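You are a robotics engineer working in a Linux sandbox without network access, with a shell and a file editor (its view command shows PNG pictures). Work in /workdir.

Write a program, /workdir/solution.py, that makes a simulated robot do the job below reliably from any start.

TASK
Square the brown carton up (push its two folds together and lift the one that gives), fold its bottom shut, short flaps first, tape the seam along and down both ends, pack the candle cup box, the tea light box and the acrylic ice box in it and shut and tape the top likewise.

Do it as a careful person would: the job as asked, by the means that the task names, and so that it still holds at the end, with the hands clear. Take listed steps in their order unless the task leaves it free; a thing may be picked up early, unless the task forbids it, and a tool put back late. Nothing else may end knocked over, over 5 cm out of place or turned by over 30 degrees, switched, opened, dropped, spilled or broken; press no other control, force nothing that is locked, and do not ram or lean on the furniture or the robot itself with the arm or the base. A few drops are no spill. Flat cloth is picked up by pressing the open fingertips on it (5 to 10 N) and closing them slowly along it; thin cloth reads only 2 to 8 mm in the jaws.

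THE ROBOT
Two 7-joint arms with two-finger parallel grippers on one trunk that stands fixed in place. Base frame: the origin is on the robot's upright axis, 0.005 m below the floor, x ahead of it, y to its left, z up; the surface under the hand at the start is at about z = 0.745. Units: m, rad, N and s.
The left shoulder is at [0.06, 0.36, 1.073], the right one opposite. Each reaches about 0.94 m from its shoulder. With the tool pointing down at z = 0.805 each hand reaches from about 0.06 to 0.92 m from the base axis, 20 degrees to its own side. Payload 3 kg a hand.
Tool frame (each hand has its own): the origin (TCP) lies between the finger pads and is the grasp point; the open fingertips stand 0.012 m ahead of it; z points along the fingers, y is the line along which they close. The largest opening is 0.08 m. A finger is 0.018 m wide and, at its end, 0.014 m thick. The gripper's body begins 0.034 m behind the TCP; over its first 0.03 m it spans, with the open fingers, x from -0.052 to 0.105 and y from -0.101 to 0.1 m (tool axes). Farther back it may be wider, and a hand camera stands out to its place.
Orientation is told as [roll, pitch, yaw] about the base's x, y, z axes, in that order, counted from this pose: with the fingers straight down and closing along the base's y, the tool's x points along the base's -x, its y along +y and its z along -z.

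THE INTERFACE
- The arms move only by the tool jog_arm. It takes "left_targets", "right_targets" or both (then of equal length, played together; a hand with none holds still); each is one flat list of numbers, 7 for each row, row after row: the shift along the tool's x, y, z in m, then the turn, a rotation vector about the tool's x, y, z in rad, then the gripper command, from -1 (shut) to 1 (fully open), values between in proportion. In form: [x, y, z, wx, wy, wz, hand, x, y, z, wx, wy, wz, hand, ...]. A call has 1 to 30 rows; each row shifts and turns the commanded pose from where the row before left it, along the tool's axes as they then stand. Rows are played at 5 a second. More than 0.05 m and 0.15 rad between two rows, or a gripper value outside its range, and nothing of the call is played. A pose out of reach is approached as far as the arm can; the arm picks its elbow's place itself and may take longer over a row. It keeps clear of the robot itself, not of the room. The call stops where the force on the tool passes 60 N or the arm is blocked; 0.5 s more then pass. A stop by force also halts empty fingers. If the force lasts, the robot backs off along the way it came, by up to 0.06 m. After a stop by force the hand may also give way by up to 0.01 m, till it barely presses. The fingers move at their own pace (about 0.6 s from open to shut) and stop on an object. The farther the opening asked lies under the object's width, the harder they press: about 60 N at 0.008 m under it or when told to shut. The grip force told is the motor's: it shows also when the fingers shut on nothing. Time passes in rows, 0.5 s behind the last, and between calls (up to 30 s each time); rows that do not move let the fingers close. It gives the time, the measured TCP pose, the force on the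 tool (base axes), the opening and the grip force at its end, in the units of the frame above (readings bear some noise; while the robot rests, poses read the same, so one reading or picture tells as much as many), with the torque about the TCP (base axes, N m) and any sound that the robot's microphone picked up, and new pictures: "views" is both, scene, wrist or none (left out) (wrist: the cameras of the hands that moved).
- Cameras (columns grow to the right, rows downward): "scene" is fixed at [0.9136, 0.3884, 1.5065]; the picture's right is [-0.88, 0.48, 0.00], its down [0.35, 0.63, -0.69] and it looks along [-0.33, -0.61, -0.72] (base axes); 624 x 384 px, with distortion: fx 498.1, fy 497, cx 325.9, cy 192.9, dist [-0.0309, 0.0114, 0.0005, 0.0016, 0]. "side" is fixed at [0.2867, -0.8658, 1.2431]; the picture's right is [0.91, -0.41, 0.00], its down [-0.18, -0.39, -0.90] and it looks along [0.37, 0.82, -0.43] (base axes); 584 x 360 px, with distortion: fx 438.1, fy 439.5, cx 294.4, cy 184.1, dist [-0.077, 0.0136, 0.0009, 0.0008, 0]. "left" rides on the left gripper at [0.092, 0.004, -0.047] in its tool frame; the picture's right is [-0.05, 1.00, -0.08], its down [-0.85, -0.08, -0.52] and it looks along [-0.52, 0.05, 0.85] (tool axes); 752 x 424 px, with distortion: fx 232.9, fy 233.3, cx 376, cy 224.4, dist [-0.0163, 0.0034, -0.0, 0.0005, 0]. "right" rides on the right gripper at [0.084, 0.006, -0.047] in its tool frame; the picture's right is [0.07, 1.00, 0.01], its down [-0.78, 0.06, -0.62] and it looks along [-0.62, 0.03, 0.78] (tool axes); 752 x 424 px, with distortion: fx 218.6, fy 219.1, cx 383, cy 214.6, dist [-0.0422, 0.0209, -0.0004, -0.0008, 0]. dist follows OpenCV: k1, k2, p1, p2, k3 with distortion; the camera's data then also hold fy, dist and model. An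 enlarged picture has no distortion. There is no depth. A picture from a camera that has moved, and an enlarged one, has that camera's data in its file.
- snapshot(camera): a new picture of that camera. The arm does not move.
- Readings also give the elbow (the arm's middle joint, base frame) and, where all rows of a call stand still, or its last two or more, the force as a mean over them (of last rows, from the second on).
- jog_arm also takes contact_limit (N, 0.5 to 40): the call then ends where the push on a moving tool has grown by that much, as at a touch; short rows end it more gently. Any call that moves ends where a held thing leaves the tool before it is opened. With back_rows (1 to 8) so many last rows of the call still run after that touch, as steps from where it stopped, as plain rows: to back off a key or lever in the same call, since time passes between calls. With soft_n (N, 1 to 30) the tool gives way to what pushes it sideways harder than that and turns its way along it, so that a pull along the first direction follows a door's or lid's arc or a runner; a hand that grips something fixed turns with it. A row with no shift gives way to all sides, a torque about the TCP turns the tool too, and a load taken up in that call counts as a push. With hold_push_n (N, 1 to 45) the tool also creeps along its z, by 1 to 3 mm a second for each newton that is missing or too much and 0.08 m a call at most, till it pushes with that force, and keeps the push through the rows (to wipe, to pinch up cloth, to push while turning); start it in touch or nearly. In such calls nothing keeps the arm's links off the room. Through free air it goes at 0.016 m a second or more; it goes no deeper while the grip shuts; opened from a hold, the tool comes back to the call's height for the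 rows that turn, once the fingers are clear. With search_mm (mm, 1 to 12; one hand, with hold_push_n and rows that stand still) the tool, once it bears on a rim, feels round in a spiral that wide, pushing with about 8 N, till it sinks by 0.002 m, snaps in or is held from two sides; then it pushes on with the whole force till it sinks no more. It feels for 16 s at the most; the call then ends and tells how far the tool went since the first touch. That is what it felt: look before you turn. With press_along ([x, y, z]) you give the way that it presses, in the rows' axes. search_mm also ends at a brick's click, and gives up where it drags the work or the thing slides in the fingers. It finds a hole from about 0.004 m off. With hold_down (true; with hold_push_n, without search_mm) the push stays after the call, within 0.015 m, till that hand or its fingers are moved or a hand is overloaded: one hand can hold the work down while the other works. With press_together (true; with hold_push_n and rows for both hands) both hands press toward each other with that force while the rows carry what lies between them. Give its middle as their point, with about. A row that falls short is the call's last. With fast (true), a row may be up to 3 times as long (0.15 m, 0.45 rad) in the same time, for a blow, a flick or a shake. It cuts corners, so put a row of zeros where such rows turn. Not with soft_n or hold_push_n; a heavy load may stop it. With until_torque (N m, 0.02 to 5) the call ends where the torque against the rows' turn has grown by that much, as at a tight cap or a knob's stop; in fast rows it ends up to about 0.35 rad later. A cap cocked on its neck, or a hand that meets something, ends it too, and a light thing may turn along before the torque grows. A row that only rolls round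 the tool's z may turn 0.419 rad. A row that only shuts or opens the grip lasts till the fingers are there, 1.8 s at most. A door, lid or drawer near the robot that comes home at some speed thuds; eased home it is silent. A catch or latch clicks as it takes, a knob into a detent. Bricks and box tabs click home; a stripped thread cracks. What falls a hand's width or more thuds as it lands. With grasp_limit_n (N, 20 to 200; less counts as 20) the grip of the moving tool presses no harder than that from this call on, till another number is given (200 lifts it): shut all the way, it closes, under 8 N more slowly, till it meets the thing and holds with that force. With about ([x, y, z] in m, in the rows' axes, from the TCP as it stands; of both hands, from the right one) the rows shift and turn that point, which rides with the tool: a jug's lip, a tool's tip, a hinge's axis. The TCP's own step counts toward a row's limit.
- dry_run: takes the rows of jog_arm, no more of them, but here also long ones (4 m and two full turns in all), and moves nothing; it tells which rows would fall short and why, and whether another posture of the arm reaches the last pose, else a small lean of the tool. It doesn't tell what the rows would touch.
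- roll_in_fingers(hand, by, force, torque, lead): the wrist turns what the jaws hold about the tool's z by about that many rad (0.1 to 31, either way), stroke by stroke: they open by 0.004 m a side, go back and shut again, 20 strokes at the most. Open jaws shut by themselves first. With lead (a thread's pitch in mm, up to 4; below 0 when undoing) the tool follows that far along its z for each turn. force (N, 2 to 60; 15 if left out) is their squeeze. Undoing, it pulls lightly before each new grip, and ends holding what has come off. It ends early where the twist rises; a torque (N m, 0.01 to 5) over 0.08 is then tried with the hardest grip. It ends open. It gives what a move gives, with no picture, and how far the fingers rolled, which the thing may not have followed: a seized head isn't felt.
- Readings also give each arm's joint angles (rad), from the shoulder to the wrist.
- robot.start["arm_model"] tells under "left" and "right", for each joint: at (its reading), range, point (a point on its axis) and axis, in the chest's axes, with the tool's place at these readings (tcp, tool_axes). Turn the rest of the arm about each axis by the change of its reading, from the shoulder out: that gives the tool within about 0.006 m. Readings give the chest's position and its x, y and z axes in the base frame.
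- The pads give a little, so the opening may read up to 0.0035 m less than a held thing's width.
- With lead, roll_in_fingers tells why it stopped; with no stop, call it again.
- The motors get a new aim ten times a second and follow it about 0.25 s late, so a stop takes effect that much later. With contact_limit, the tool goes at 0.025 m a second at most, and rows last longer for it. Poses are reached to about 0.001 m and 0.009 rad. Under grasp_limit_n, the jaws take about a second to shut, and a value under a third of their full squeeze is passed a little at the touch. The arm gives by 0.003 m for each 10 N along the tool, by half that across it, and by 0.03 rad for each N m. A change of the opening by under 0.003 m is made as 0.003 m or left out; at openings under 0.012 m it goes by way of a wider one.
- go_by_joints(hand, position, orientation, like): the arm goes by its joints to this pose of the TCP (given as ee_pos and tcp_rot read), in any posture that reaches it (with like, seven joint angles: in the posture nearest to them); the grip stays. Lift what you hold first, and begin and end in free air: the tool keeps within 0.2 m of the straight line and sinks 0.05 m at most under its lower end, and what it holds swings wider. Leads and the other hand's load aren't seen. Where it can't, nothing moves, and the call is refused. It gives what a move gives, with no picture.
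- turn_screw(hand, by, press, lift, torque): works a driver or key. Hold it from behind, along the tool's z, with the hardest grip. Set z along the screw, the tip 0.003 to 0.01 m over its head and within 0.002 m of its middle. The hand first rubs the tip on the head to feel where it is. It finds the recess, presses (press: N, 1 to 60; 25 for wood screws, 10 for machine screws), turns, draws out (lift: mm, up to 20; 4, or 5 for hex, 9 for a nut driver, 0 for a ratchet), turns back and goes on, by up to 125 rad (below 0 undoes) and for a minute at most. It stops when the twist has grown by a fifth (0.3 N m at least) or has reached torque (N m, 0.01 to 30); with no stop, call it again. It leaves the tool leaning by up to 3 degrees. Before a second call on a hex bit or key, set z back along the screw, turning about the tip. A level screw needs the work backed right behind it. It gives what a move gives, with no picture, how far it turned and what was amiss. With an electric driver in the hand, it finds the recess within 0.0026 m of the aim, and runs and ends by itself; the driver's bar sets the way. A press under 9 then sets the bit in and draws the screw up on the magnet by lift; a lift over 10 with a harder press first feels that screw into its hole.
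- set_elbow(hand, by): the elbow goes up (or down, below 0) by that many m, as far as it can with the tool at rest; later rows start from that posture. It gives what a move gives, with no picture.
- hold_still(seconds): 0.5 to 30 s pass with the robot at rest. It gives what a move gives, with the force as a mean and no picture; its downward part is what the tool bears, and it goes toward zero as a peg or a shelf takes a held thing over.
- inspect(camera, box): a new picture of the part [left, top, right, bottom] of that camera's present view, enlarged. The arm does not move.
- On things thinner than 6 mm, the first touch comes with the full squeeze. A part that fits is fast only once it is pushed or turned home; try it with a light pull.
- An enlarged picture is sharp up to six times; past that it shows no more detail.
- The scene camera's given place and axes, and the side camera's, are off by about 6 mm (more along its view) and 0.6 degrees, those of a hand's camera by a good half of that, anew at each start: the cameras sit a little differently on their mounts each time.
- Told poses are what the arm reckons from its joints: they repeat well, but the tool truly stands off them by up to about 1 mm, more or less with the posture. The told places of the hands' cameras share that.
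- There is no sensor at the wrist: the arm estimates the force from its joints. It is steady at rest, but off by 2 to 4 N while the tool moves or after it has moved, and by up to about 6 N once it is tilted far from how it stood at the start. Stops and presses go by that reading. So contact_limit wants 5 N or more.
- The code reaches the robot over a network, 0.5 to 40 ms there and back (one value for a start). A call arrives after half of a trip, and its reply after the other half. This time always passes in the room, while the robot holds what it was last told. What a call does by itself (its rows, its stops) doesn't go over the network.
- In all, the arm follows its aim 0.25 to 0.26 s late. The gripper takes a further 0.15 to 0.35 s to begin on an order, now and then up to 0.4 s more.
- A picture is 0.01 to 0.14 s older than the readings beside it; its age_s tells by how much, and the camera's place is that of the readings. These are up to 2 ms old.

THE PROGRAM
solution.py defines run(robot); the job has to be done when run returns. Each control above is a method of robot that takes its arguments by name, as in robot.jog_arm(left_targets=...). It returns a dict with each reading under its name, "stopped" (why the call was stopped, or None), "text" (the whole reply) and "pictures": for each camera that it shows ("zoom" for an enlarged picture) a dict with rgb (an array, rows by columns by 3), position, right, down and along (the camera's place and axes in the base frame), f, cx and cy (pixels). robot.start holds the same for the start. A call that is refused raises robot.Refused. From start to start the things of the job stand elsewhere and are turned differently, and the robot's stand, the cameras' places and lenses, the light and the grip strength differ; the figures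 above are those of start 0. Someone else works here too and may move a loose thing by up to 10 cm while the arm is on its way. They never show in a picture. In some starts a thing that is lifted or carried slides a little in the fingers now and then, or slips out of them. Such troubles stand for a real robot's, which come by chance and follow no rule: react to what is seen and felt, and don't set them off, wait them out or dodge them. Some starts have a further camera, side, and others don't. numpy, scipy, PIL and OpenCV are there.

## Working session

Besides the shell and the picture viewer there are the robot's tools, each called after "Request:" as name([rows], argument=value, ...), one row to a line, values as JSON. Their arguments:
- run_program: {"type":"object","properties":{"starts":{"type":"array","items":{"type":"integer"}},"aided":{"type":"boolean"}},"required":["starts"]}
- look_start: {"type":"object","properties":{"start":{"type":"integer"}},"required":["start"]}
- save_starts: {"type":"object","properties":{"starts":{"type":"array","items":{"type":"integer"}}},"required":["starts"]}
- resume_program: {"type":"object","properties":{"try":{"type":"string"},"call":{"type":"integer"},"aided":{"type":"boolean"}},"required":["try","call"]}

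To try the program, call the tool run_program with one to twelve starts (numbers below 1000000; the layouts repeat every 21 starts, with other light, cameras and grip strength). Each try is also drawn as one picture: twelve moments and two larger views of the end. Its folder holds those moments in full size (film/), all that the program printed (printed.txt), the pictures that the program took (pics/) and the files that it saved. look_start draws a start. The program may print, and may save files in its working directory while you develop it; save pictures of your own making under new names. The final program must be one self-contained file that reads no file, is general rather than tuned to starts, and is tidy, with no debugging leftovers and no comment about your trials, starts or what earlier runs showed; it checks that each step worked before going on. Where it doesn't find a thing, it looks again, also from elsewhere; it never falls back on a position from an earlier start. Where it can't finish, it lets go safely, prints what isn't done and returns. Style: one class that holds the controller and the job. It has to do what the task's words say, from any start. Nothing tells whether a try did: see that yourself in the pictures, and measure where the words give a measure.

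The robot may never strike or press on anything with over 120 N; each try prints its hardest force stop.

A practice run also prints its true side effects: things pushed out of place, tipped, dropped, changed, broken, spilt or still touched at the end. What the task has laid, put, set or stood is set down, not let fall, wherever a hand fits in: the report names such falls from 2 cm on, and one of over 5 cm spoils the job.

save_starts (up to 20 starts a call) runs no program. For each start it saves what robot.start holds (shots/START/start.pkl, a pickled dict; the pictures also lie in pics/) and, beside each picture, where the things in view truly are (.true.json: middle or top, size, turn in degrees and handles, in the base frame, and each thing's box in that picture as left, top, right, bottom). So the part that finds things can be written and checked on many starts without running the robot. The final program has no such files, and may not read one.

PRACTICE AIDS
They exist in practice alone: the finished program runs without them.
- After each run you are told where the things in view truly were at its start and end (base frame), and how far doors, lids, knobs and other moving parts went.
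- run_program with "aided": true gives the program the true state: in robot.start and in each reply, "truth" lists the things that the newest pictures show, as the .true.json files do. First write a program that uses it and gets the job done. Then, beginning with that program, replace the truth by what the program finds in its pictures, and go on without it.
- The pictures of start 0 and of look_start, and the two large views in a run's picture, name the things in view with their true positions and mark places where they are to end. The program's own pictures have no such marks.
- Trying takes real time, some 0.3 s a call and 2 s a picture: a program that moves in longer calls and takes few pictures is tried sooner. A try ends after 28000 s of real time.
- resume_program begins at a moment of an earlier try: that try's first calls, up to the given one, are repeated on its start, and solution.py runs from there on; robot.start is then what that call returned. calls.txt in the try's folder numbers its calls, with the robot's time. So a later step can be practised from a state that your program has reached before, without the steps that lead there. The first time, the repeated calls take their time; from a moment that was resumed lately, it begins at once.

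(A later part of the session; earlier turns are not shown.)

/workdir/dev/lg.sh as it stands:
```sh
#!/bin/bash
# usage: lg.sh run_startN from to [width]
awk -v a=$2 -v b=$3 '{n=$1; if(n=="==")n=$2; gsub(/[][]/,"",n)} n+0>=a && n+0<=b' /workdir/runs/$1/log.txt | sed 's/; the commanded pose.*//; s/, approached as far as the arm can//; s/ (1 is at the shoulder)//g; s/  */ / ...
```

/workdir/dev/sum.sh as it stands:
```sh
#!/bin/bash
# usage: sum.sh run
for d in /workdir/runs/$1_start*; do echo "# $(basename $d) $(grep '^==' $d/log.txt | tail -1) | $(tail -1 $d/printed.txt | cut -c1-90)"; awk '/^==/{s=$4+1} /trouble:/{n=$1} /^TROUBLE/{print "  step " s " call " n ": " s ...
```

```bash
cd /workdir && dev/sum.sh 136 2>&1 | cut -c1-220 | head -120
```

```text
# 136_start165 == 497 step 28 home t=1333 | The carton is packed, shut and taped.
# 136_start166 == 506 step 28 home t=1346 | The carton is packed, shut and taped.
# 136_start167 == 547 step 28 home t=1470 | The carton is packed, shut and taped.
  step 2 call 56: follow < move < shift < take < bring < clear_away < make_room < make_room_to_open stopped in row 4 (right hand): the held thing left the tool; the commanded pose is now the measure
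# 136_start168 == 532 step 28 home t=1427 | The carton is packed, shut and taped.
  step 12 call 219: follow < travel < set_down < lay_strip < tape stopped in row 10 (right hand): the held thing left the tool; the commanded pose is now the measured one
# 136_start169 == 512 step 28 home t=1365 | The carton is packed, shut and taped.
# 136_start170 == 555 step 28 home t=1473 | The carton is packed, shut and taped.
# 136_start171 == 183 step 11 make_room_to_tape t=564 | Stopped (a pose was out of reach). Not done: taping the bottom, and all that follows it.
  step 12 call 195: follow < swing_gun < lay_strip < tape stopped in row 21 (right hand): the held thing left the tool; the commanded pose is now the measured one
  step 12 call 222: follow < travel < look_from < approach < tip_gun < clear_away < ready_gun < lay_strip < tape a pose was out of reach
  step 12 call 243: follow < travel < look_from < approach < tip_gun < clear_away < ready_gun < lay_strip < tape a pose was out of reach
  step 12 call 255: follow < travel < look_from < approach < tip_gun < clear_away < ready_gun < lay_strip < tape a pose was out of reach
  step 12 call 267: follow < travel < look_from < approach < tip_gun < clear_away < ready_gun < lay_strip < tape a pose was out of reach
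# 136_start172 == 600 step 28 home t=1543 | The carton is packed, shut and taped.
  step 19 call 387: approach < set_in < pack the carton has been moved
# 136_start173 == 517 step 28 home t=1378 | The carton is packed, shut and taped.
# 136_start174 == 538 step 28 home t=1449 | The carton is packed, shut and taped.
# 136_start175 == 627 step 28 home t=1682 | The carton is packed, shut and taped.
  step 12 call 192: home < swing_gun < lay_strip < tape stopped in row 4 (right hand): the held thing left the tool; the commanded pose is now the measured one
  step 19 call 396: approach < set_in < pack the carton has been moved
# 136_start176 == 545 step 28 home t=1460 | The carton is packed, shut and taped.
```

```bash
cd /workdir && ls runs | tail -14 && tail -40 runs/136_start171/log.txt | cut -c1-260; cat runs/136_start171/printed.txt | tail
```

```text
135_start156
135_start17
136_start165
136_start166
136_start167
136_start168
136_start169
136_start170
136_start171
136_start172
136_start173
136_start174
136_start175
136_start176
219 found: tape gun at [ 1.004 -0.034  0.785] 198.1 support 0.63 twist right 0.68
  [220] ['right hand out of reach, approached as far as the arm can: row 28 (row 28: the arm is stretched; short by 0.008 m and 0.0 rad)'] [ 0.1  1.2  0.9  0.4 -0.8  1.7 -3. ]
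  [221] ['right hand out of reach, approached as far as the arm can: row 1 (row 1: the arm is stretched; short by 0.018 m and 0.0 rad)'] [ 0.1  1.2  0.9  0.4 -0.8  1.6 -3. ]
  [222] ['right hand out of reach, approached as far as the arm can: row 1 (row 1: the arm is stretched; short by 0.029 m and 0.0 rad)'] [ 0.1  1.2  0.9  0.4 -0.8  1.6 -3. ]
222 trouble:  L[-1.   0.6 -2.8] R[ 1.4 -2.8  2.8] |  twist right 0.90
TROUBLE require:86 < follow:980 < travel:1024 < look_from:1147 < approach:1171 < tip_gun:1609 < clear_away:1544 < ready_gun:1644 < lay_strip:2029 < tape:2052 a pose was out of reach
  [224] ['right hand out of reach, approached as far as the arm can: row 2 (row 2: the arm is stretched; short by 0.015 m and 0.0 rad)'] [ 0.1  1.2  0.8  0.5 -0.7  1.6 -3. ]
228 found: carton at [0.529 0.119 0.854] -180.0 ang 90.1 support 0.48
228 carton: at [0.529 0.119 0.854] -180.0 ang 90.4 folds [85. 51. 85. 48.] || 
230 approach: carton at [0.529 0.119 0.854] -180.0 ang 90.4 | there at [0.529 0.12  0.854] -179.9 ang 89.7 | gain 0.00 support 0.53
234 clasped: 23.5005 L[ 2.3 13.9 -2.2] R[ -0.8 -10.6   0.8] | 
238 found: carton at [ 0.56  -0.015  0.854] -179.7 ang 90.1 support 0.49
238 carton: at [ 0.56  -0.015  0.854] -179.7 ang 90.1 folds [85. 51. 85. 48.] || 
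241 found: tape gun at [ 1.015 -0.03   0.785] 198.0 support 0.64
  [242] ['right hand out of reach, approached as far as the arm can: row 30 (row 30: the arm is stretched; short by 0.013 m and 0.0 rad)'] [ 0.2  1.2  0.6  0.4 -0.5  1.6 -3. ]
  [243] ['right hand out of reach, approached as far as the arm can: row 1 (row 1: the arm is stretched; short by 0.024 m and 0.017 rad)'] [ 0.2  1.1  0.6  0.5 -0.5  1.6 -3. ]
243 trouble:  L[-0.1  0.  -3.3] R[ 3.  -1.9 -0.2] | 
TROUBLE require:86 < follow:980 < travel:1024 < look_from:1147 < approach:1171 < tip_gun:1609 < clear_away:1544 < ready_gun:1644 < lay_strip:2029 < tape:2052 a pose was out of reach
  [245] ['right hand out of reach, approached as far as the arm can: row 1 (row 1: the arm is stretched; short by 0.007 m and 0.0 rad)'] [ 0.2  1.1  0.6  0.5 -0.5  1.6 -3. ]
  [246] ['right hand out of reach, approached as far as the arm can: row 1 (row 1: the arm is stretched; short by 0.019 m and 0.0 rad)'] [ 0.2  1.1  0.5  0.5 -0.5  1.6 -3. ]
249 found: carton at [ 0.56  -0.015  0.854] -179.7 ang 90.1 support 0.49
249 carton: at [ 0.56  -0.015  0.854] -179.7 ang 90.1 folds [85. 51. 85. 48.] || 
252 found: tape gun at [ 1.017 -0.029  0.785] 197.7 support 0.68
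  [253] ['right hand out of reach, approached as far as the arm can: row 30 (row 30: the arm is stretched; short by 0.008 m and 0.0 rad)'] [ 0.2  1.2  0.6  0.4 -0.6  1.6 -3. ]
  [254] ['right hand out of reach, approached as far as the arm can: row 1 (row 1: the arm is stretched; short by 0.018 m and 0.0 rad)'] [ 0.2  1.2  0.6  0.4 -0.6  1.6 -3. ]
  [255] ['right hand out of reach, approached as far as the arm can: row 1 (row 1: the arm is stretched; short by 0.029 m and 0.0 rad)'] [ 0.2  1.2  0.6  0.5 -0.6  1.6 -3. ]
255 trouble:  L[-0.9  0.  -2. ] R[ 0.5 -3.5  2.6] |  twist right 0.61
TROUBLE require:86 < follow:980 < travel:1024 < look_from:1147 < approach:1171 < tip_gun:1609 < clear_away:1544 < ready_gun:1644 < lay_strip:2029 < tape:2052 a pose was out of reach
  [257] ['right hand out of reach, approached as far as the arm can: row 1 (row 1: the arm is stretched; short by 0.008 m and 0.0 rad)'] [ 0.2  1.2  0.6  0.4 -0.5  1.6 -3. ]
  [258] ['right hand out of reach, approached as far as the arm can: row 1 (row 1: the arm is stretched; short by 0.018 m and 0.0 rad)'] [ 0.2  1.2  0.5  0.4 -0.5  1.6 -3. ]
261 found: carton at [ 0.561 -0.016  0.854] -179.8 ang 89.7 support 0.49
261 carton: at [ 0.56  -0.016  0.854] -179.8 ang 90.1 folds [85. 51. 85. 48.] || 
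264 found: tape gun at [ 1.017 -0.029  0.785] 197.8 support 0.67
  [265] ['right hand out of reach, approached as far as the arm can: row 30 (row 30: the arm is stretched; short by 0.007 m and 0.0 rad)'] [ 0.2  1.1  0.7  0.5 -0.6  1.6 -3. ]
  [266] ['right hand out of reach, approached as far as the arm can: row 1 (row 1: the arm is stretched; short by 0.018 m and 0.0 rad)'] [ 0.2  1.2  0.6  0.4 -0.6  1.6 -3. ]
  [267] ['right hand out of reach, approached as far as the arm can: row 1 (row 1: the arm is stretched; short by 0.028 m and 0.0 rad)'] [ 0.2  1.2  0.6  0.4 -0.6  1.6 -3. ]
267 trouble:  L[-1.1 -1.  -1.7] R[ 1.3 -2.  -0.2] |  twist right 0.63
TROUBLE require:86 < follow:980 < travel:1024 < look_from:1147 < approach:1171 < tip_gun:1609 < clear_away:1544 < ready_gun:1644 < lay_strip:2029 < tape:2052 a pose was out of reach
  [269] ['right hand out of reach, approached as far as the arm can: row 1 (row 1: the arm is stretched; short by 0.007 m and 0.0 rad)'] [ 0.2  1.2  0.6  0.4 -0.5  1.6 -3. ]
  [270] ['right hand out of reach, approached as far as the arm can: row 1 (row 1: the arm is stretched; short by 0.019 m and 0.0 rad)'] [ 0.2  1.1  0.6  0.4 -0.5  1.6 -3. ]
Stopped (a pose was out of reach). Not done: taping the bottom, and all that follows it.
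```

```bash
cd /workdir && dev/lg.sh 136_start171 183 222 240; ls runs/136_start171/*.pkl | tail -30
```

```text
183 found: carton at [ 0.559 -0.016 0.854] -179.4 ang 89.2 support 0.49 twist right 0.80
183 carton: at [ 0.559 -0.016 0.854] -179.4 ang 89.2 folds [85. 53. 85. 49.] || 
== 183 step 10 fold_last_flap t=564
== 183 step 11 make_room_to_tape t=564
187 found: tape gun at [ 0.795 -0.363 0.764] 6.6 support 0.89 twist right 0.78
190 approach: tape gun at [ 0.795 -0.363 0.764] 6.6 | there at [ 0.795 -0.362 0.764] 6.5 | gain 0.00 support 0.62
 [195] ['heard: thud', 'stopped in row 21 (right hand): the held thing left the tool
195 trouble: L[-3.7 -0.2 -2.1] R[-0.1 0.6 2.7] | twist right 0.73
200 found: carton at [ 0.559 -0.016 0.854] -179.4 ang 89.6 support 0.49 twist right 0.69
200 carton: at [ 0.559 -0.016 0.854] -179.4 ang 89.6 folds [85. 53. 85. 49.] || 
202 approach: carton at [ 0.559 -0.016 0.854] -179.4 ang 89.6 | there at [ 0.56 -0.016 0.854] -179.4 ang 89.0 | gain 0.00 support 0.53
206 clasped: 25.6242 L[ 2.8 13.2 -4.9] R[ 1.5 -12. 2.2] | 
210 found: carton at [0.528 0.119 0.854] -180.0 ang 90.1 support 0.47 twist right 0.98
210 carton: at [0.528 0.119 0.854] -180.0 ang 90.1 folds [85. 51. 85. 48.] || 
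214 found: tape gun at [ 0.883 -0.073 0.785] 210.9 support 0.47 twist right 0.82
217 found: tape gun at [ 1.001 -0.039 0.764] 33.6 support 0.40 twist right 0.70
219 found: tape gun at [ 1.004 -0.034 0.785] 198.1 support 0.63 twist right 0.68
 [220] ['right hand out of reach: row 28 (row 28: the arm is stretched; short by 0.008 m and 0.0 rad)'] [ 0.1 1.2 0.9 0.4 -0.8 1.7 -3. ]
 [221] ['right hand out of reach: row 1 (row 1: the arm is stretched; short by 0.018 m and 0.0 rad)'] [ 0.1 1.2 0.9 0.4 -0.8 1.6 -3. ]
 [222] ['right hand out of reach: row 1 (row 1: the arm is stretched; short by 0.029 m and 0.0 rad)'] [ 0.1 1.2 0.9 0.4 -0.8 1.6 -3. ]
222 trouble: L[-1. 0.6 -2.8] R[ 1.4 -2.8 2.8] | twist right 0.90
runs/136_start171/look_230.pkl
runs/136_start171/look_238.pkl
runs/136_start171/look_24.pkl
runs/136_start171/look_241.pkl
runs/136_start171/look_249.pkl
runs/136_start171/look_252.pkl
runs/136_start171/look_261.pkl
runs/136_start171/look_264.pkl
runs/136_start171/look_31.pkl
runs/136_start171/look_34.pkl
runs/136_start171/look_42.pkl
runs/136_start171/look_45.pkl
runs/136_start171/look_51.pkl
runs/136_start171/look_59.pkl
runs/136_start171/look_63.pkl
runs/136_start171/look_70.pkl
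runs/136_start171/look_77.pkl
runs/136_start171/look_80.pkl
runs/136_start171/look_86.pkl
runs/136_start171/look_88.pkl
runs/136_start171/look_99.pkl
runs/136_start171/state_113.pkl
runs/136_start171/state_13.pkl
runs/136_start171/state_131.pkl
runs/136_start171/state_141.pkl
runs/136_start171/state_159.pkl
runs/136_start171/state_171.pkl
runs/136_start171/state_183.pkl
runs/136_start171/state_75.pkl
runs/136_start171/state_99.pkl
```

```bash
cd /workdir && cat src/b_motion.py src/c_look.py
```

```text
class CartonJob:
    """Drives the two arms through the whole job."""

    def __init__(self, robot):
        self.robot = robot
        self.reading = robot.start
        self.aim = {hand: self.pose(hand) for hand in HANDS}
        self.grip = {hand: OPEN for hand in HANDS}
        self.wound = {hand: 0.0 for hand in HANDS}
        self.mounts = {hand: SimpleNamespace(error=np.zeros(6)) for hand in HANDS}
        self.table, self.table_edges = TABLE, []
        self.carton = self.gun = self.leaflet = None
        self.boxes = []
        self.work = self.gun_home = self.load = self.slipped = self.roller = None
        self.holding_down = self.squared = self.strip_cut = False

    # ------------------------------------------------------------------ moving

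    def pose(self, hand):
        axes = Rotation.from_euler("xyz", self.reading[hand + "_tcp_rot"]).as_matrix() @ DOWN
        return np.array(self.reading[hand + "_ee_pos"]), axes

    def force(self, hand):
        return np.array(self.reading[hand + "_ft_force"])

    def gap(self, hand):
        return self.reading[hand + "_finger_gap"]

    def heard(self):
        return " ".join(re.findall("heard: (.*)", self.reading["text"]))

    def twist(self, hand):
        return abs(self.reading[hand + "_joint angles"][2])

    def by_leaflet(self, hand, pose):
        return clearance(arm_points(hand, *pose), blocks_of([self.leaflet])) < 0.025

    def rows(self, goals, speed, spin):
        """Divides the ways through the goals, (position, axes, grip) for each hand, into rows."""
        now = {hand: (*self.aim[hand], self.grip[hand]) for hand in goals}
        rows = {hand: [] for hand in goals}
        for stage in zip(*goals.values()):
            legs, count = {}, 1
            for hand, goal in zip(goals, stage):
                start = now[hand]
                goal = tuple(goal) + (None,) * (3 - len(goal))
                end = now[hand] = tuple(a if b is None else b for a, b in zip(start, goal))
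                first = swing_and_roll(hand, *start[:2], self.wound[hand])
                last = swing_and_roll(hand, *end[:2], first[3])
                self.wound[hand] = last[3]
                angle = np.linalg.norm((last - first)[:3]) + abs(last[3] - first[3])
                pace = min(speed, 0.06) if self.by_leaflet(hand, start) or self.by_leaflet(hand, end) else speed
                count = max(count, int(np.ceil(max(length(end[0] - start[0]) / pace, angle / spin) / 0.2)))
                legs[hand] = start[0], end[0], first, last, end[2]
            for hand, (here, there, first, last, grip) in legs.items():
                for share in np.arange(1, count + 1) / count:
                    angles = first + (last - first) * share
                    axes = Rotation.from_rotvec(angles[:3]) * Rotation.from_rotvec(UP * angles[3])
                    rows[hand].append((here + (there - here) * share, axes.as_matrix() @ DOWN, grip))
        return rows

    def targets(self, hand, rows):
        position, axes = self.aim[hand]
        numbers = []
        for there, to_axes, grip in rows:
            numbers += [*axes.T @ (there - position), *Rotation.from_matrix(axes.T @ to_axes).as_rotvec(), grip]
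            position, axes = there, to_axes
        return [float(number) for number in numbers]

    def follow(self, goals, speed=0.22, spin=0.7, **options):
        """Moves the hands through their goals. Returns False where a touch ended the move. It goes on after a row that
        fell a little short, after an alarm about a thing that is still held, and once after a jolt at the force
        limit."""
        rows, jolted = self.rows(goals, speed, spin), False
        for _ in range(MOST_CALLS):
            targets = {hand + "_targets": self.targets(hand, rows[hand][:30]) for hand in rows}
            self.reading = self.robot.jog_arm(**targets, **options)
            stopped, short = self.reading["stopped"] or "", re.search(r"out of reach.*?row (\d+)", self.reading["text"])
            alarm = re.search(r"row (\d+) \((left|right) hand.*left the tool", stopped)
            jolt = not jolted and re.search(r"row (\d+).*its limit at 6[01] N", stopped)
            played = int((alarm or jolt or short or (0, 30))[1])
            wanted = {hand: rows[hand][:played][-1] for hand in rows}
            rows = {hand: [wanted[hand]] * bool(stopped) + rows[hand][played:] for hand in rows}
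            for hand, row in wanted.items():
                self.aim[hand], self.grip[hand] = self.pose(hand) if stopped or short else row[:2], row[2]
            if alarm:
                require(self.keeps_hold(alarm[2]), stopped)
            elif stopped and not jolt:
                require("contact_limit" in options, stopped)
                return False
            require(not short or all(alike(row, self.aim[hand]) for hand, row in wanted.items()),
                    "a pose was out of reach")
            if not all(rows.values()):
                return True
            if stopped or short:
                rows, jolted = self.rows(rows, 1.1 * speed if stopped else 0.245, 0.72), jolted or jolt
        raise RuntimeError("a move does not come to its end")

    def move(self, *stages, **options):
        """Moves the hands together through stages, each a goal for every hand."""
        return self.follow({hand: [stage[hand] for stage in stages] for hand in stages[0]}, **options)

    def shift(self, hands, by, **options):
        return self.move({hand: (self.aim[hand][0] + by,) for hand in hands}, **options)

    def withdraw(self, hands, distance, speed=0.1):
        self.move({hand: back_from(self.aim[hand], distance) for hand in hands}, speed=speed)

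    def settle(self, hands=HANDS, grip=None, **options):
        """Lets the hands rest, so that their forces read true, and sets their fingers."""
        self.follow({hand: [(None, None, grip)] * 3 for hand in hands}, **options)

    def set_jaws(self, hand, *openings):
        self.follow({hand: [(None, None, jaws(opening)) for opening in openings for _ in range(4)]})

    def let_go(self, hands, opening=0.04, distance=0.06):
        self.settle(hands, jaws(opening))
        self.withdraw(hands, distance)

    def wait(self, seconds):
        self.reading = self.robot.hold_still(seconds=seconds)

    def above(self, hand, position, axes):
        """A place over all things on the table, as nearly above a pose as the arm reaches."""
        position = np.r_[position[:2], max(position[2], self.table + 0.32)]
        while np.linalg.norm(wrist(hand, position, axes)) > 0.97 * ARM:
            position = position + unit((shoulder(hand) - position) * [1, 1, 0]) * 0.005
        return position

    def travel(self, goals):
        """Goes up, over and down to goals in free air. What the hands then lack is made up in the next move."""
        ways = {hand: [(self.above(hand, *self.aim[hand]),), (self.above(hand, *goal[:2]), *goal[1:]), goal, goal]
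                for hand, goal in goals.items()}
        there = all(length(goal[0] - self.aim[hand][0]) < 0.005 for hand, goal in goals.items())
        self.follow({hand: way[2 * there:] for hand, way in ways.items()})
        self.aim.update({hand: self.pose(hand) for hand in goals})

    def home(self, *hands):
        """Brings hands aside, and unwinds an arm whose shoulder has twisted on the way."""
        goals = {hand: (np.array([0.45, 0.56 * SIDE[hand] - 0.04, self.table + 0.33]), DOWN) for hand in hands}
        try:
            if not all(alike(self.aim[hand], goals[hand]) for hand in hands):
                self.travel(goals)
        except RuntimeError as trouble:
            require(all(self.aim[hand][0][2] > self.table + 0.25 and self.keeps_hold(hand) for hand in hands), trouble)
        for hand, goal in goals.items():
            if self.twist(hand) > 0.6 or not alike(self.aim[hand], goal):
                with suppress(self.robot.Refused):
                    self.reading = self.robot.go_by_joints(hand=hand, position=goal[0].tolist(),
                                                           orientation=[0, 0, 0], like=REST)
                self.aim[hand] = self.pose(hand)

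    def make_way(self, hand):
        if not self.holding_down:
            self.home(OTHER[hand])

    # ------------------------------------------------------------------ looking

    def look(self, hands=HANDS):
        self.settle(hands, views="wrist")
        return [view_of(self.reading["pictures"][hand], self.mounts[hand]) for hand in hands]

    def look_round(self, offset):
        views = []
        for x, y, z, inward, tilt in SURVEY:
            self.move({hand: (offset + [x, y * SIDE[hand], z], lean(-heading(-inward * SIDE[hand]), tilt), OPEN)
                       for hand in HANDS})
            views += self.look()
        self.home(*HANDS)
        return views

    def spot(self, views, item, within, yaws, height=0.0):
        """A thing as the views bear it out best, and the share of its edges that show. A box may lie on either face,
        on the table or on the flat carton; a carton that is not yet squared may stand at any angle; a gun that has
        fallen may rest on any side and point any way."""
        trials = laid(item, self.table) if item.name in BOXES else [changed(item)]
        if item.name in BOXES and not height and self.carton.lying:
            trials += laid(item, self.table + 3 * BOARD)
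        if item.name == "carton" and item.angle != FLAT and not self.squared:
            trials += [changed(item, angle=float(angle)) for angle in range(3, 85 if item.lying else 115, 13)]
        if item is self.gun is self.slipped:
            trials += [changed(item, roll=roll, pitch=pitch, middle=np.r_[item.middle[:2], self.table + over])
                       for roll, pitch, over in GUN_RESTS if roll != item.roll]
            yaws = np.r_[yaws, yaws + 180]
        beside = [other for other in (self.carton, self.leaflet) if other and self.squared and item.name in BOXES]
        found = [(locate(views, trial, within, yaws, height=height, beside=beside), trial) for trial in trials]
        return max(found, key=lambda entry: entry[0] + 0.04 * (entry is found[0]))[::-1]

    def make_out(self, views):
        """Finds the things of the job anywhere ahead. Returns the names of those that do not show."""
        middle, self.table = np.array([0.65, -0.05, 0.0]), TABLE
        found = [self.spot(views, thing(name, middle), 0.55, np.arange(0, 180, 6), 0.012) for name in BOXES]
        self.table = np.median([box.middle[2] - box.size[2] / 2 for box, _ in found])
        flat = thing("carton", middle + UP * (self.table + BOARD),
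                     lying=True, angle=FLAT, folds=np.zeros(4), lower_fold=0)
        found += [self.spot(views, item, 0.6, np.arange(-180, 180, 3))
                  for item in (thing("tape gun", middle + UP * (self.table + 0.029)), flat)]
        *self.boxes, self.gun, self.carton = map(first, found)
        return [item.name for item, support in found if support < 0.27]

    def survey(self):
        """Finds the things, the table's height and edges, and how the hands' cameras truly sit."""
        for offset in (Y * -0.06, X * 0.03 - Y * 0.15):
            views = self.look_round(offset)
            missing = self.make_out(views)
            if not missing:
                break
        require(not missing, "not to be seen: " + ", ".join(missing))
        things = [*self.boxes, self.gun, self.carton]
        rise = self.touch_table(things) - self.table
        self.table += rise
        for item in things:
            item.middle[2] = self.table + item.size[2] / 2 if item.name in BOXES else item.middle[2] + rise
        errors = [(mount, "error", step) for mount in self.mounts.values()
                  for step in np.diag([0.003] * 3 + [0.006] * 3)]
        fit(views, things, errors + [knob for item in things for knob in knobs_of(item)])
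        self.leaflet = thing("leaflet", [0.8, -0.05, self.table])
        if locate(views, self.leaflet, 0.5, np.arange(-180, 20, 2), tries=10) < 0.45:
            self.leaflet = None
        self.table_edges = table_edges(views, self.table,
                                       np.array([item.middle for item in [*things, self.leaflet] if item]))
        if self.leaflet:
            self.table_edges.append(short_of_wall(self.leaflet, self.table_edges))
        self.gun_home = changed(self.gun)

    def touch_table(self, things):
        """Feels for the table's height at a bare spot among the things. A touch is true if the hand sinks no more."""
        blocks = blocks_of(things)
        spots = np.random.default_rng(0).dirichlet([0.5] * len(things), 800) @ [item.middle for item in things]
        spots[:, 2] = self.table + 0.012
        ways = [(hand, (0 * X, lean(heading(yaw), 0), jaws(0.014))) for hand in HANDS for yaw in range(90, 271, 30)]
        spot = spots[np.argmin(risk(clearance(spots[:, None], blocks) - 0.03, most_room(ways, spots, blocks))
                               + 0.1 * spots @ X)]
        hand, (_, *rest) = max(ways, key=lambda way: most_room([way], spot, blocks))
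        self.travel({hand: (spot + UP * 0.025, *rest)})
        while self.pose(hand)[0][2] < self.aim[hand][0][2] + 0.002:
            require(not self.move({hand: (spot - UP * 0.02,)}, speed=0.012, contact_limit=6),
                    "the table is not where it seems")
            self.shift([hand], UP * -0.0035, speed=0.012)
        height = self.pose(hand)[0][2] - 0.0123
        self.home(hand)
        return height

    def vantage(self, hand, item, swing, distance):
        """A pose from which a hand's camera sees a thing, past the carton if that stands before it."""
        out, options = heading(bearing(shoulder(hand) - item.middle) - swing * SIDE[hand]), []
        screens = [] if item is self.carton else shape(self.carton)[0]
        for away in np.linspace(-0.04, 0.26, 6):
            position, axes = np.r_[(item.middle + out * away)[:2], self.table + 0.33], lean(out, 150 * away - 15)
            beyond = max(strain(hand, position, axes) - 0.97, 0.3 - position[0], 0)
            seen = in_sight(outline(item), position + axes @ CAMERA, screens).mean()
            options.append((1000 * beyond - seen + 2 * abs(away - distance), (position, axes, OPEN)))
        return min(options, key=first)[1]

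    def look_from(self, goals):
        """Travels to poses, by way of home where an empty arm has twisted, and looks with those hands."""
        self.home(*(hand for hand in goals if self.twist(hand) > 0.8 and not self.load))
        self.travel(goals)
        return self.look(list(goals))

    def find(self, item):
        """Looks where a thing is now, from other places too if need be. Returns the views that show it.
        The carton has the table's colour, so it takes both cameras to tell its edges from the table's.
        A box that does not show is taken to lie nearer the carton, where the flaps hide it."""
        hands, looks = nearer_hands(item), [(15, 0.2, 0.22), (45, 0.2, 0.3)]
        if item is not self.carton:
            hands, looks = hands[:1], [*looks, (15, -0.04, 0.3)]
            self.make_way(*hands)
        for swing, distance, within in looks:
            views = self.look_from({hand: self.vantage(hand, item, swing, distance) for hand in hands})
            seen, support = self.spot(views, item, within, item.yaw + np.arange(-90, 90, 3))
            self.log("found", seen, support)
            if support > (0.35 if item is self.carton else 0.5) - 0.08 * near(seen, item, 0.03, 10):
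                vars(item).update(vars(seen))
                return views
        if item.name in BOXES:
            item.middle = item.middle + (self.carton.middle - item.middle) * [0.2, 0.2, 0]
        raise RuntimeError("the %s is not to be seen" % item.name)

    def approach(self, item, goals):
        """Travels to poses close by a thing, and makes sure that it has not been moved meanwhile."""
        views, there, elsewhere = self.look_from(goals), changed(item), changed(item)
        support = fit(views, [there], knobs_of(there))
        gain = locate(views, elsewhere, 0.12, item.yaw + np.arange(-30, 31, 3)) - support
        seen = elsewhere if gain > 0.12 else there
        self.log("approach", item, there, elsewhere, gain, support)
        require(near(seen, item, 0.008 if support > 0.33 else 0.02, 6), "the %s has been moved" % item.name)

    def find_carton(self):
        """Looks at the standing carton, and at how far each of its upper flaps is folded. Returns the views."""
        views = self.find(self.carton)
        for index in (1, 3, 0, 2):
            self.carton.folds[index] = seen_fold(views, self.carton, index)
        fit(views, [self.carton], knobs_of(self.carton))
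        self.log("carton", views)
        return views
```

```bash
cd /workdir && cat src/e_handle.py
```

```text
    # ------------------------------------------------------------------ handling things

    def tow(self, hand, pose, item, steps):
        require(self.move({hand: pose}, speed=0.05, contact_limit=8) or length(self.pose(hand)[0] - pose[0]) < 0.004,
                "the fingers met something beside the " + item.name)
        if pose[2] == OPEN:
            self.set_jaws(hand, *[0.068 / -pose[1][2, 2] - 0.002] * 2)
        else:
            self.close_on(hand, item)
        self.log("towing", self.gap(hand), self.reading[hand + "_finger_force"], self.pose(hand)[0] - pose[0])
        self.follow({hand: [carried(pose[:2], item, step) for step in steps]}, speed=0.07, spin=0.4)
        self.settle([hand], pose[2])

    def drag(self, hand, pose, item, steps):
        self.move({hand: raised(pose, 0.006)}, speed=0.08)
        require(not self.move({hand: raised(pose, -0.012)}, speed=0.012, contact_limit=6),
                "the fingers do not meet the " + item.name)
        push = {"carton": 13, "tape gun": 11}.get(item.name, 8)
        self.follow({hand: [carried(self.aim[hand], item, step) for step in steps[:1] * 5 + steps]},
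                    speed=0.07, spin=0.4, hold_push_n=push, press_along=(-UP @ pose[1]).tolist())
        self.aim[hand] = self.pose(hand)

    def passable(self, hand, poses, blocks):
        return min(room(hand, pose, blocks) for pose in poses) > (-0.04 if self.carton.lying else -0.01)

    def way_to_slide(self, steps, blocks):
        """The means, the hand and its pose that bring a thing along most easily, and the steps that they reach.
        On the carton the fingertips are to trail: pushed ahead, they dig in and chatter."""
        item, options = steps[0], []
        for draw, ways, bias in ((self.tow, tows(item), 0), (self.drag, presses(item), 12)):
            for hand, pose in ways:
                poses = [carried(pose, item, step) for step in steps]
                good = [strain(hand, *there[:2]) < 0.993 and self.passable(hand, [there], blocks) for there in poses]
                count = max(2, [*good, False].index(False))
                effort = max(toil(hand, there, blocks) for there in poses[:count])
                effort += 50 * (not good[0]) + 100 * (not self.passable(hand, poses[:count], blocks))
                effort += 150 * max(leading(hand, poses[:count]) - 0.02, 0) * (item.name == "carton")
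                options.append((effort + bias + 5 * pose[1][2, 2] - 2 * count, draw, hand, pose, steps[:count]))
        return min(options, key=first)[1:]

    def slide(self, item, goal):
        """Draws a thing over the table toward a goal, in the fingers or under their pressing tips."""
        blocks = blocks_of(self.others(item))
        draw, hand, pose, steps = self.way_to_slide(between(item, goal), blocks)
        require(self.passable(hand, [carried(pose, item, step) for step in steps], blocks),
                "the %s cannot be got at" % item.name)
        self.make_way(hand)
        self.approach(item, {hand: back_from(pose, 0.05)})
        draw(hand, pose, item, steps)
        self.log("slid", min(room(hand, carried(pose, item, step), blocks) for step in steps))
        self.withdraw([hand], 0.04)
        item.middle, item.yaw = steps[-1].middle, steps[-1].yaw
        self.find(item)

    def take(self, item, goals, pitches=PITCHES):
        """Grips a thing in the way that suits both its place and one of its goals, and lifts it. Returns that goal."""
        blocks = blocks_of(self.others(item))
        options = [(toil(hand, pose, blocks) + toil(hand, carried(pose, item, goal), blocks), hand, pose, goal)
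                   for hand, pose in grips(item, pitches) for goal in goals]
        _, hand, pose, goal = min(options, key=first)
        self.make_way(hand)
        self.settle([hand], OPEN)
        self.approach(item, {hand: raised(pose, 0.05)})
        self.seize(hand, pose, item, item)
        self.shift([hand], UP * 0.06, speed=0.08)
        self.check_load()
        return goal

    def seize(self, hand, pose, item, there):
        """Brings a hand to its pose on a thing, which is there, and grips it."""
        require(self.move({hand: pose}, speed=0.05, contact_limit=8),
                "the fingers met something beside the " + item.name)
        empty = self.close_on(hand, item)
        position, axes = self.pose(hand)
        offset = axes.T @ (there.middle - position) * [1, 0, 1]
        self.load = SimpleNamespace(hand=hand, item=item, offset=offset, axes=pose[1].T @ axes_of(there), empty=empty)

    def close_on(self, hand, item):
        """Grips the gun with full force and a box, whichever face it lies on, with the least. For that the jaws stop
        just short of it and are then asked for its width, which their least step takes them a millimetre past.
        Returns the gap at which they count as empty."""
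        if item is self.gun:
            self.set_jaws(hand, 0, 0)
            require(self.keeps_hold(hand), "the fingers do not meet the tape gun")
            return 0.0
        for box, dent in product(laid(item, item.middle[2] - item.size[2] / 2), (0, 0.001, 0.002)):
            wide = box.size[1] - dent + 0.002
            self.set_jaws(hand, wide + 0.006, wide)
            empty = min(self.gap(hand), wide + 0.0005) - LEAST_STEP
            self.set_jaws(hand, empty + 0.0009)
            self.log("closed", 1000 * (empty - box.size[1]), 1000 * (self.gap(hand) - empty), self.reading[hand + "_finger_force"])
            if self.squeezes(hand, empty):
                vars(item).update(vars(box))
                return (empty + self.gap(hand)) / 2 - 0.00015
        raise RuntimeError("the fingers do not meet the " + item.name)

    def squeezes(self, hand, empty):
        return self.gap(hand) > empty + 0.00015 or self.reading[hand + "_finger_force"] > 1.1

    def load_width(self):
        return HANDLE if self.load.item is self.gun else self.load.item.size[1]

    def has_load(self):
        hand = self.load.hand
        return abs(self.gap(hand) - self.load_width()) < 0.005 and self.squeezes(hand, self.load.empty)

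    def keeps_hold(self, hand):
        """Whether a hand still has the thing or the flap that it has shut on, if any."""
        if self.load and self.load.hand == hand:
            return self.has_load()
        return self.grip[hand] != SHUT or self.gap(hand) > 0.0012

    def check_load(self):
        require(self.has_load(), "the %s is not in the fingers" % self.load.item.name)

    def look_at_load(self, hand, droops=(0,)):
        """Sees with a hand's camera how the held thing sits between the fingers, where it may have drooped by
        such angles."""
        load, views, found = self.load, self.look([hand]), []
        self.check_load()
        position, axes = self.pose(load.hand)
        for droop in droops:
            seen = changed(load.item, middle=position + axes @ load.offset,
                           frame=axes @ load.axes @ turn(X, load.item.roll), yaw=0.0, pitch=droop)
            knobs = [(seen, "middle", seen.frame[:, axis] * 0.004) for axis in (0, 2)] + [(seen, "pitch", 5.0)]
            found.append((fit(views, [seen], knobs, span=40), seen))
        support, seen = max(found, key=first)
        self.log("load", seen, support)
        if support > 0.35:
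            load.offset, load.axes = axes.T @ (seen.middle - position), axes.T @ axes_of(seen)

    def holding(self, goal):
        """The pose of the hand that brings the held thing to a goal."""
        axes = axes_of(goal) @ self.load.axes.T
        return goal.middle - axes @ self.load.offset, axes

    def set_down(self, goal, over=0.02, slack=0.008):
        """Lowers the held thing to a goal, feeling its way from so high over it, and lets it go."""
        hand, item = self.load.hand, self.load.item
        self.travel({hand: raised(self.holding(goal), over + 0.04)})
        self.look_at_load(hand)
        pose = self.holding(goal)
        self.move({hand: raised(pose, over + 0.03)}, {hand: raised(pose, over)}, speed=0.08)
        self.follow({hand: [raised(pose, height) for height in np.linspace(0.006, -0.002, 5)]},
                    speed=0.05, contact_limit=7)
        self.log("lowered", self.pose(hand)[0] - pose[0])
        self.check_load()
        require(self.pose(hand)[0][2] - pose[0][2] < slack, "the %s does not go down" % item.name)
        self.settle([hand], jaws(self.load_width() + 0.009))
        item.middle, item.yaw, self.load = goal.middle, goal.yaw, None
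        self.withdraw([hand], 0.035, speed=0.05)
        self.shift([hand], UP * over)

    def bring(self, item, goal):
        """Lifts a thing to a goal if one grip suits both places, or else slides it toward there."""
        blocks = blocks_of(self.others(item))
        if any(room(hand, carried(pose, item, goal), blocks) > 0.002 for hand, pose in self.free_grips(item)):
            self.set_down(self.take(item, [goal]))
        else:
            self.slide(item, goal)

    def uncover(self, item, pitches):
        """Shifts the squared carton where that leaves room to grip a thing. Returns whether it did."""
        shift = self.uncovering(item, pitches) if self.squared else None
        if shift is not None:
            self.bring_carton(self.carton.middle + shift)
        return shift is not None

    def clear_away(self, item, busy, pitches=PITCHES):
        """Brings a thing out of the busy points' way and to where it can be gripped."""
        if not self.free_grips(item):
            self.uncover(item, PITCHES)
        self.find(item)
        if item.pitch:
            self.tip_gun()
        for _ in range(6):
            if self.free_grips(item, pitches) and clearance(busy, blocks_of([item])) > 0.008:
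                return
            needed = pitches if self.free_grips(item) else PITCHES
            if self.free_grips(item) and (spot := self.free_spot(item, busy, pitches)):
                self.bring(item, spot)
            elif self.uncover(item, needed):
                self.find(item)
            else:
                self.bring(item, self.within_grasp(item, self.others(item), needed))
        raise RuntimeError("the %s stays in the way" % item.name)

    def make_room(self, busy):
        """Clears the boxes from the busy points, first those that are free to grip."""
        boxes = [box for box in self.boxes if clearance(busy, blocks_of([box])) < 0.012]
        while boxes:
            boxes.sort(key=lambda box: not self.free_grips(box))
            self.clear_away(boxes.pop(0), busy)

    def way_of_gun(self, *fixed):
        """The room that it takes to draw the tape gun within reach past these things."""
        gun = self.gun
        if most_room(grips(gun, PITCHES), 0, blocks_of([self.leaflet])) > 0.002:
            return taken_up([dict(grips(gun, PITCHES))], [])
        steps = between(gun, self.within_grasp(gun, fixed))
        _, hand, pose, _ = self.way_to_slide(steps, blocks_of(fixed))
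        return taken_up([{hand: carried(pose, gun, step)} for step in steps], steps)

    def make_room_to_open(self):
        self.plan_work()
        work = self.work
        work.flat, work.room_to_open = self.plan_opening()
        work.gun_way = self.way_of_gun(self.leaflet, changed(work.flat, angle=35.0))
        busy = np.r_[work.room_to_open, taken_up([], between(self.carton, work.flat))]
        self.make_room(busy)
        if clearance(work.place[None] + UP * self.gun.middle[2], blocks_of([self.gun])) < 0.15:
            self.clear_away(self.gun, busy)

    def fetch_gun(self):
        """Draws the tape gun within reach while the carton still lies low under the forearm."""
        if not self.free_grips(self.gun):
            self.make_room(np.r_[self.work.room_to_open, self.way_of_gun(self.leaflet, self.carton)])
            self.clear_away(self.gun, taken_up([dict(raising(self.carton, 0.04))], []))
            self.find(self.carton)
        self.work.gun, self.work.gun_way = self.gun, NOWHERE

    def make_room_to_tape(self):
        self.make_room(np.r_[self.work.room_ahead, taken_up([dict(grips(self.gun, PITCHES))], [])])

    def swing_gun(self, gun=None):
        """Swings the held gun from the right hand's home to where it is to hang, or else back."""
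        aside = np.array([0.6, -0.3, self.table + 0.36]), self.holding(rolling(self.carton, 0, 0, -70))[1]
        if gun:
            self.home("right")
            self.follow({"right": [aside, self.holding(gun)]})
        else:
            self.move({"right": aside})
            self.home("right")

    def tip_gun(self):
        """Tips a gun that stands on its edge onto its side plate."""
        gun, blocks = self.gun, blocks_of(self.others(self.gun))
        hand, poses = min(tipping(gun, self.table), key=lambda way: max(toil(way[0], pose, blocks) for pose in way[1]))
        self.make_way(hand)
        self.approach(gun, {hand: (*raised(poses[0], 0.05), OPEN)})
        require(self.move({hand: poses[0]}, speed=0.05, contact_limit=8), "the fingers do not get round the roll")
        self.close_on(hand, gun)
        self.follow({hand: [raised(pose, 0.005) for pose in poses]}, speed=0.07, spin=0.4)
        self.let_go([hand], 0.08)
        self.find(gun)
        require(not gun.pitch, "the tape gun stays on its edge")

    def turn_gun_over(self):
        """The left hand takes the hanging gun by the handle's end, gives it half a turn and hands it back."""
        gun, out = self.gun, heading(-110)
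        hanging = changed(gun, middle=np.array([0.55, 0.1, self.table + 0.45]), yaw=0.0, frame=frame(out, -UP))
        end = hanging.middle + UP * 0.102, lean(-out, 0), jaws(0.055)
        beside = end[0] + np.cross(out, UP) * 0.2 + UP * 0.05, lean(np.cross(out, UP), 40), OPEN
        self.take(gun, [gun], [0])
        self.swing_gun(hanging)
        self.travel({"left": beside})
        self.look_at_load("left", DROOPS)
        self.move({"right": self.holding(hanging), "left": raised(end, 0.05)}, speed=0.1)
        self.seize("left", end, gun, hanging)
        self.log("handed")
        self.let_go(["right"], 0.055, 0.1)
        self.move({"left": (None, lean(out, 0))})
        gun.middle = gun.middle + axes_of(gun) @ Y * 0.034
        gun.roll = hanging.roll = 180 - gun.roll
        self.seize("right", carried(grips(gun, [0])[0][1], gun, hanging), gun, hanging)
        self.log("handed")
        self.let_go(["left"], 0.055)
        self.move({"left": beside})
        self.home("left")
        self.swing_gun()
        self.set_down(changed(gun))

    def ready_gun(self):
        """Brings the gun out of the way and to where it is good to grip, with its roll uppermost."""
        self.clear_away(self.gun, self.work.whole_room, [0])
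        if self.gun.roll:
            self.turn_gun_over()
            self.clear_away(self.gun, self.work.whole_room, [0])
        require(not self.gun.roll, "the tape gun lies upside down")
        self.slipped = None

    def put_gun_back(self):
        gun = self.gun
        if gun is self.slipped:
            self.ready_gun()
        for distance in (0.02, 0.03, 0.034, 0.037, 0.04):
            self.find(gun)
            home = changed(self.gun_home, yaw=gun.yaw + wrap(self.gun_home.yaw - gun.yaw))
            if near(gun, home, distance, 500 * distance):
                return
            self.bring(gun, home)
        raise RuntimeError("the tape gun is not in its place")
```

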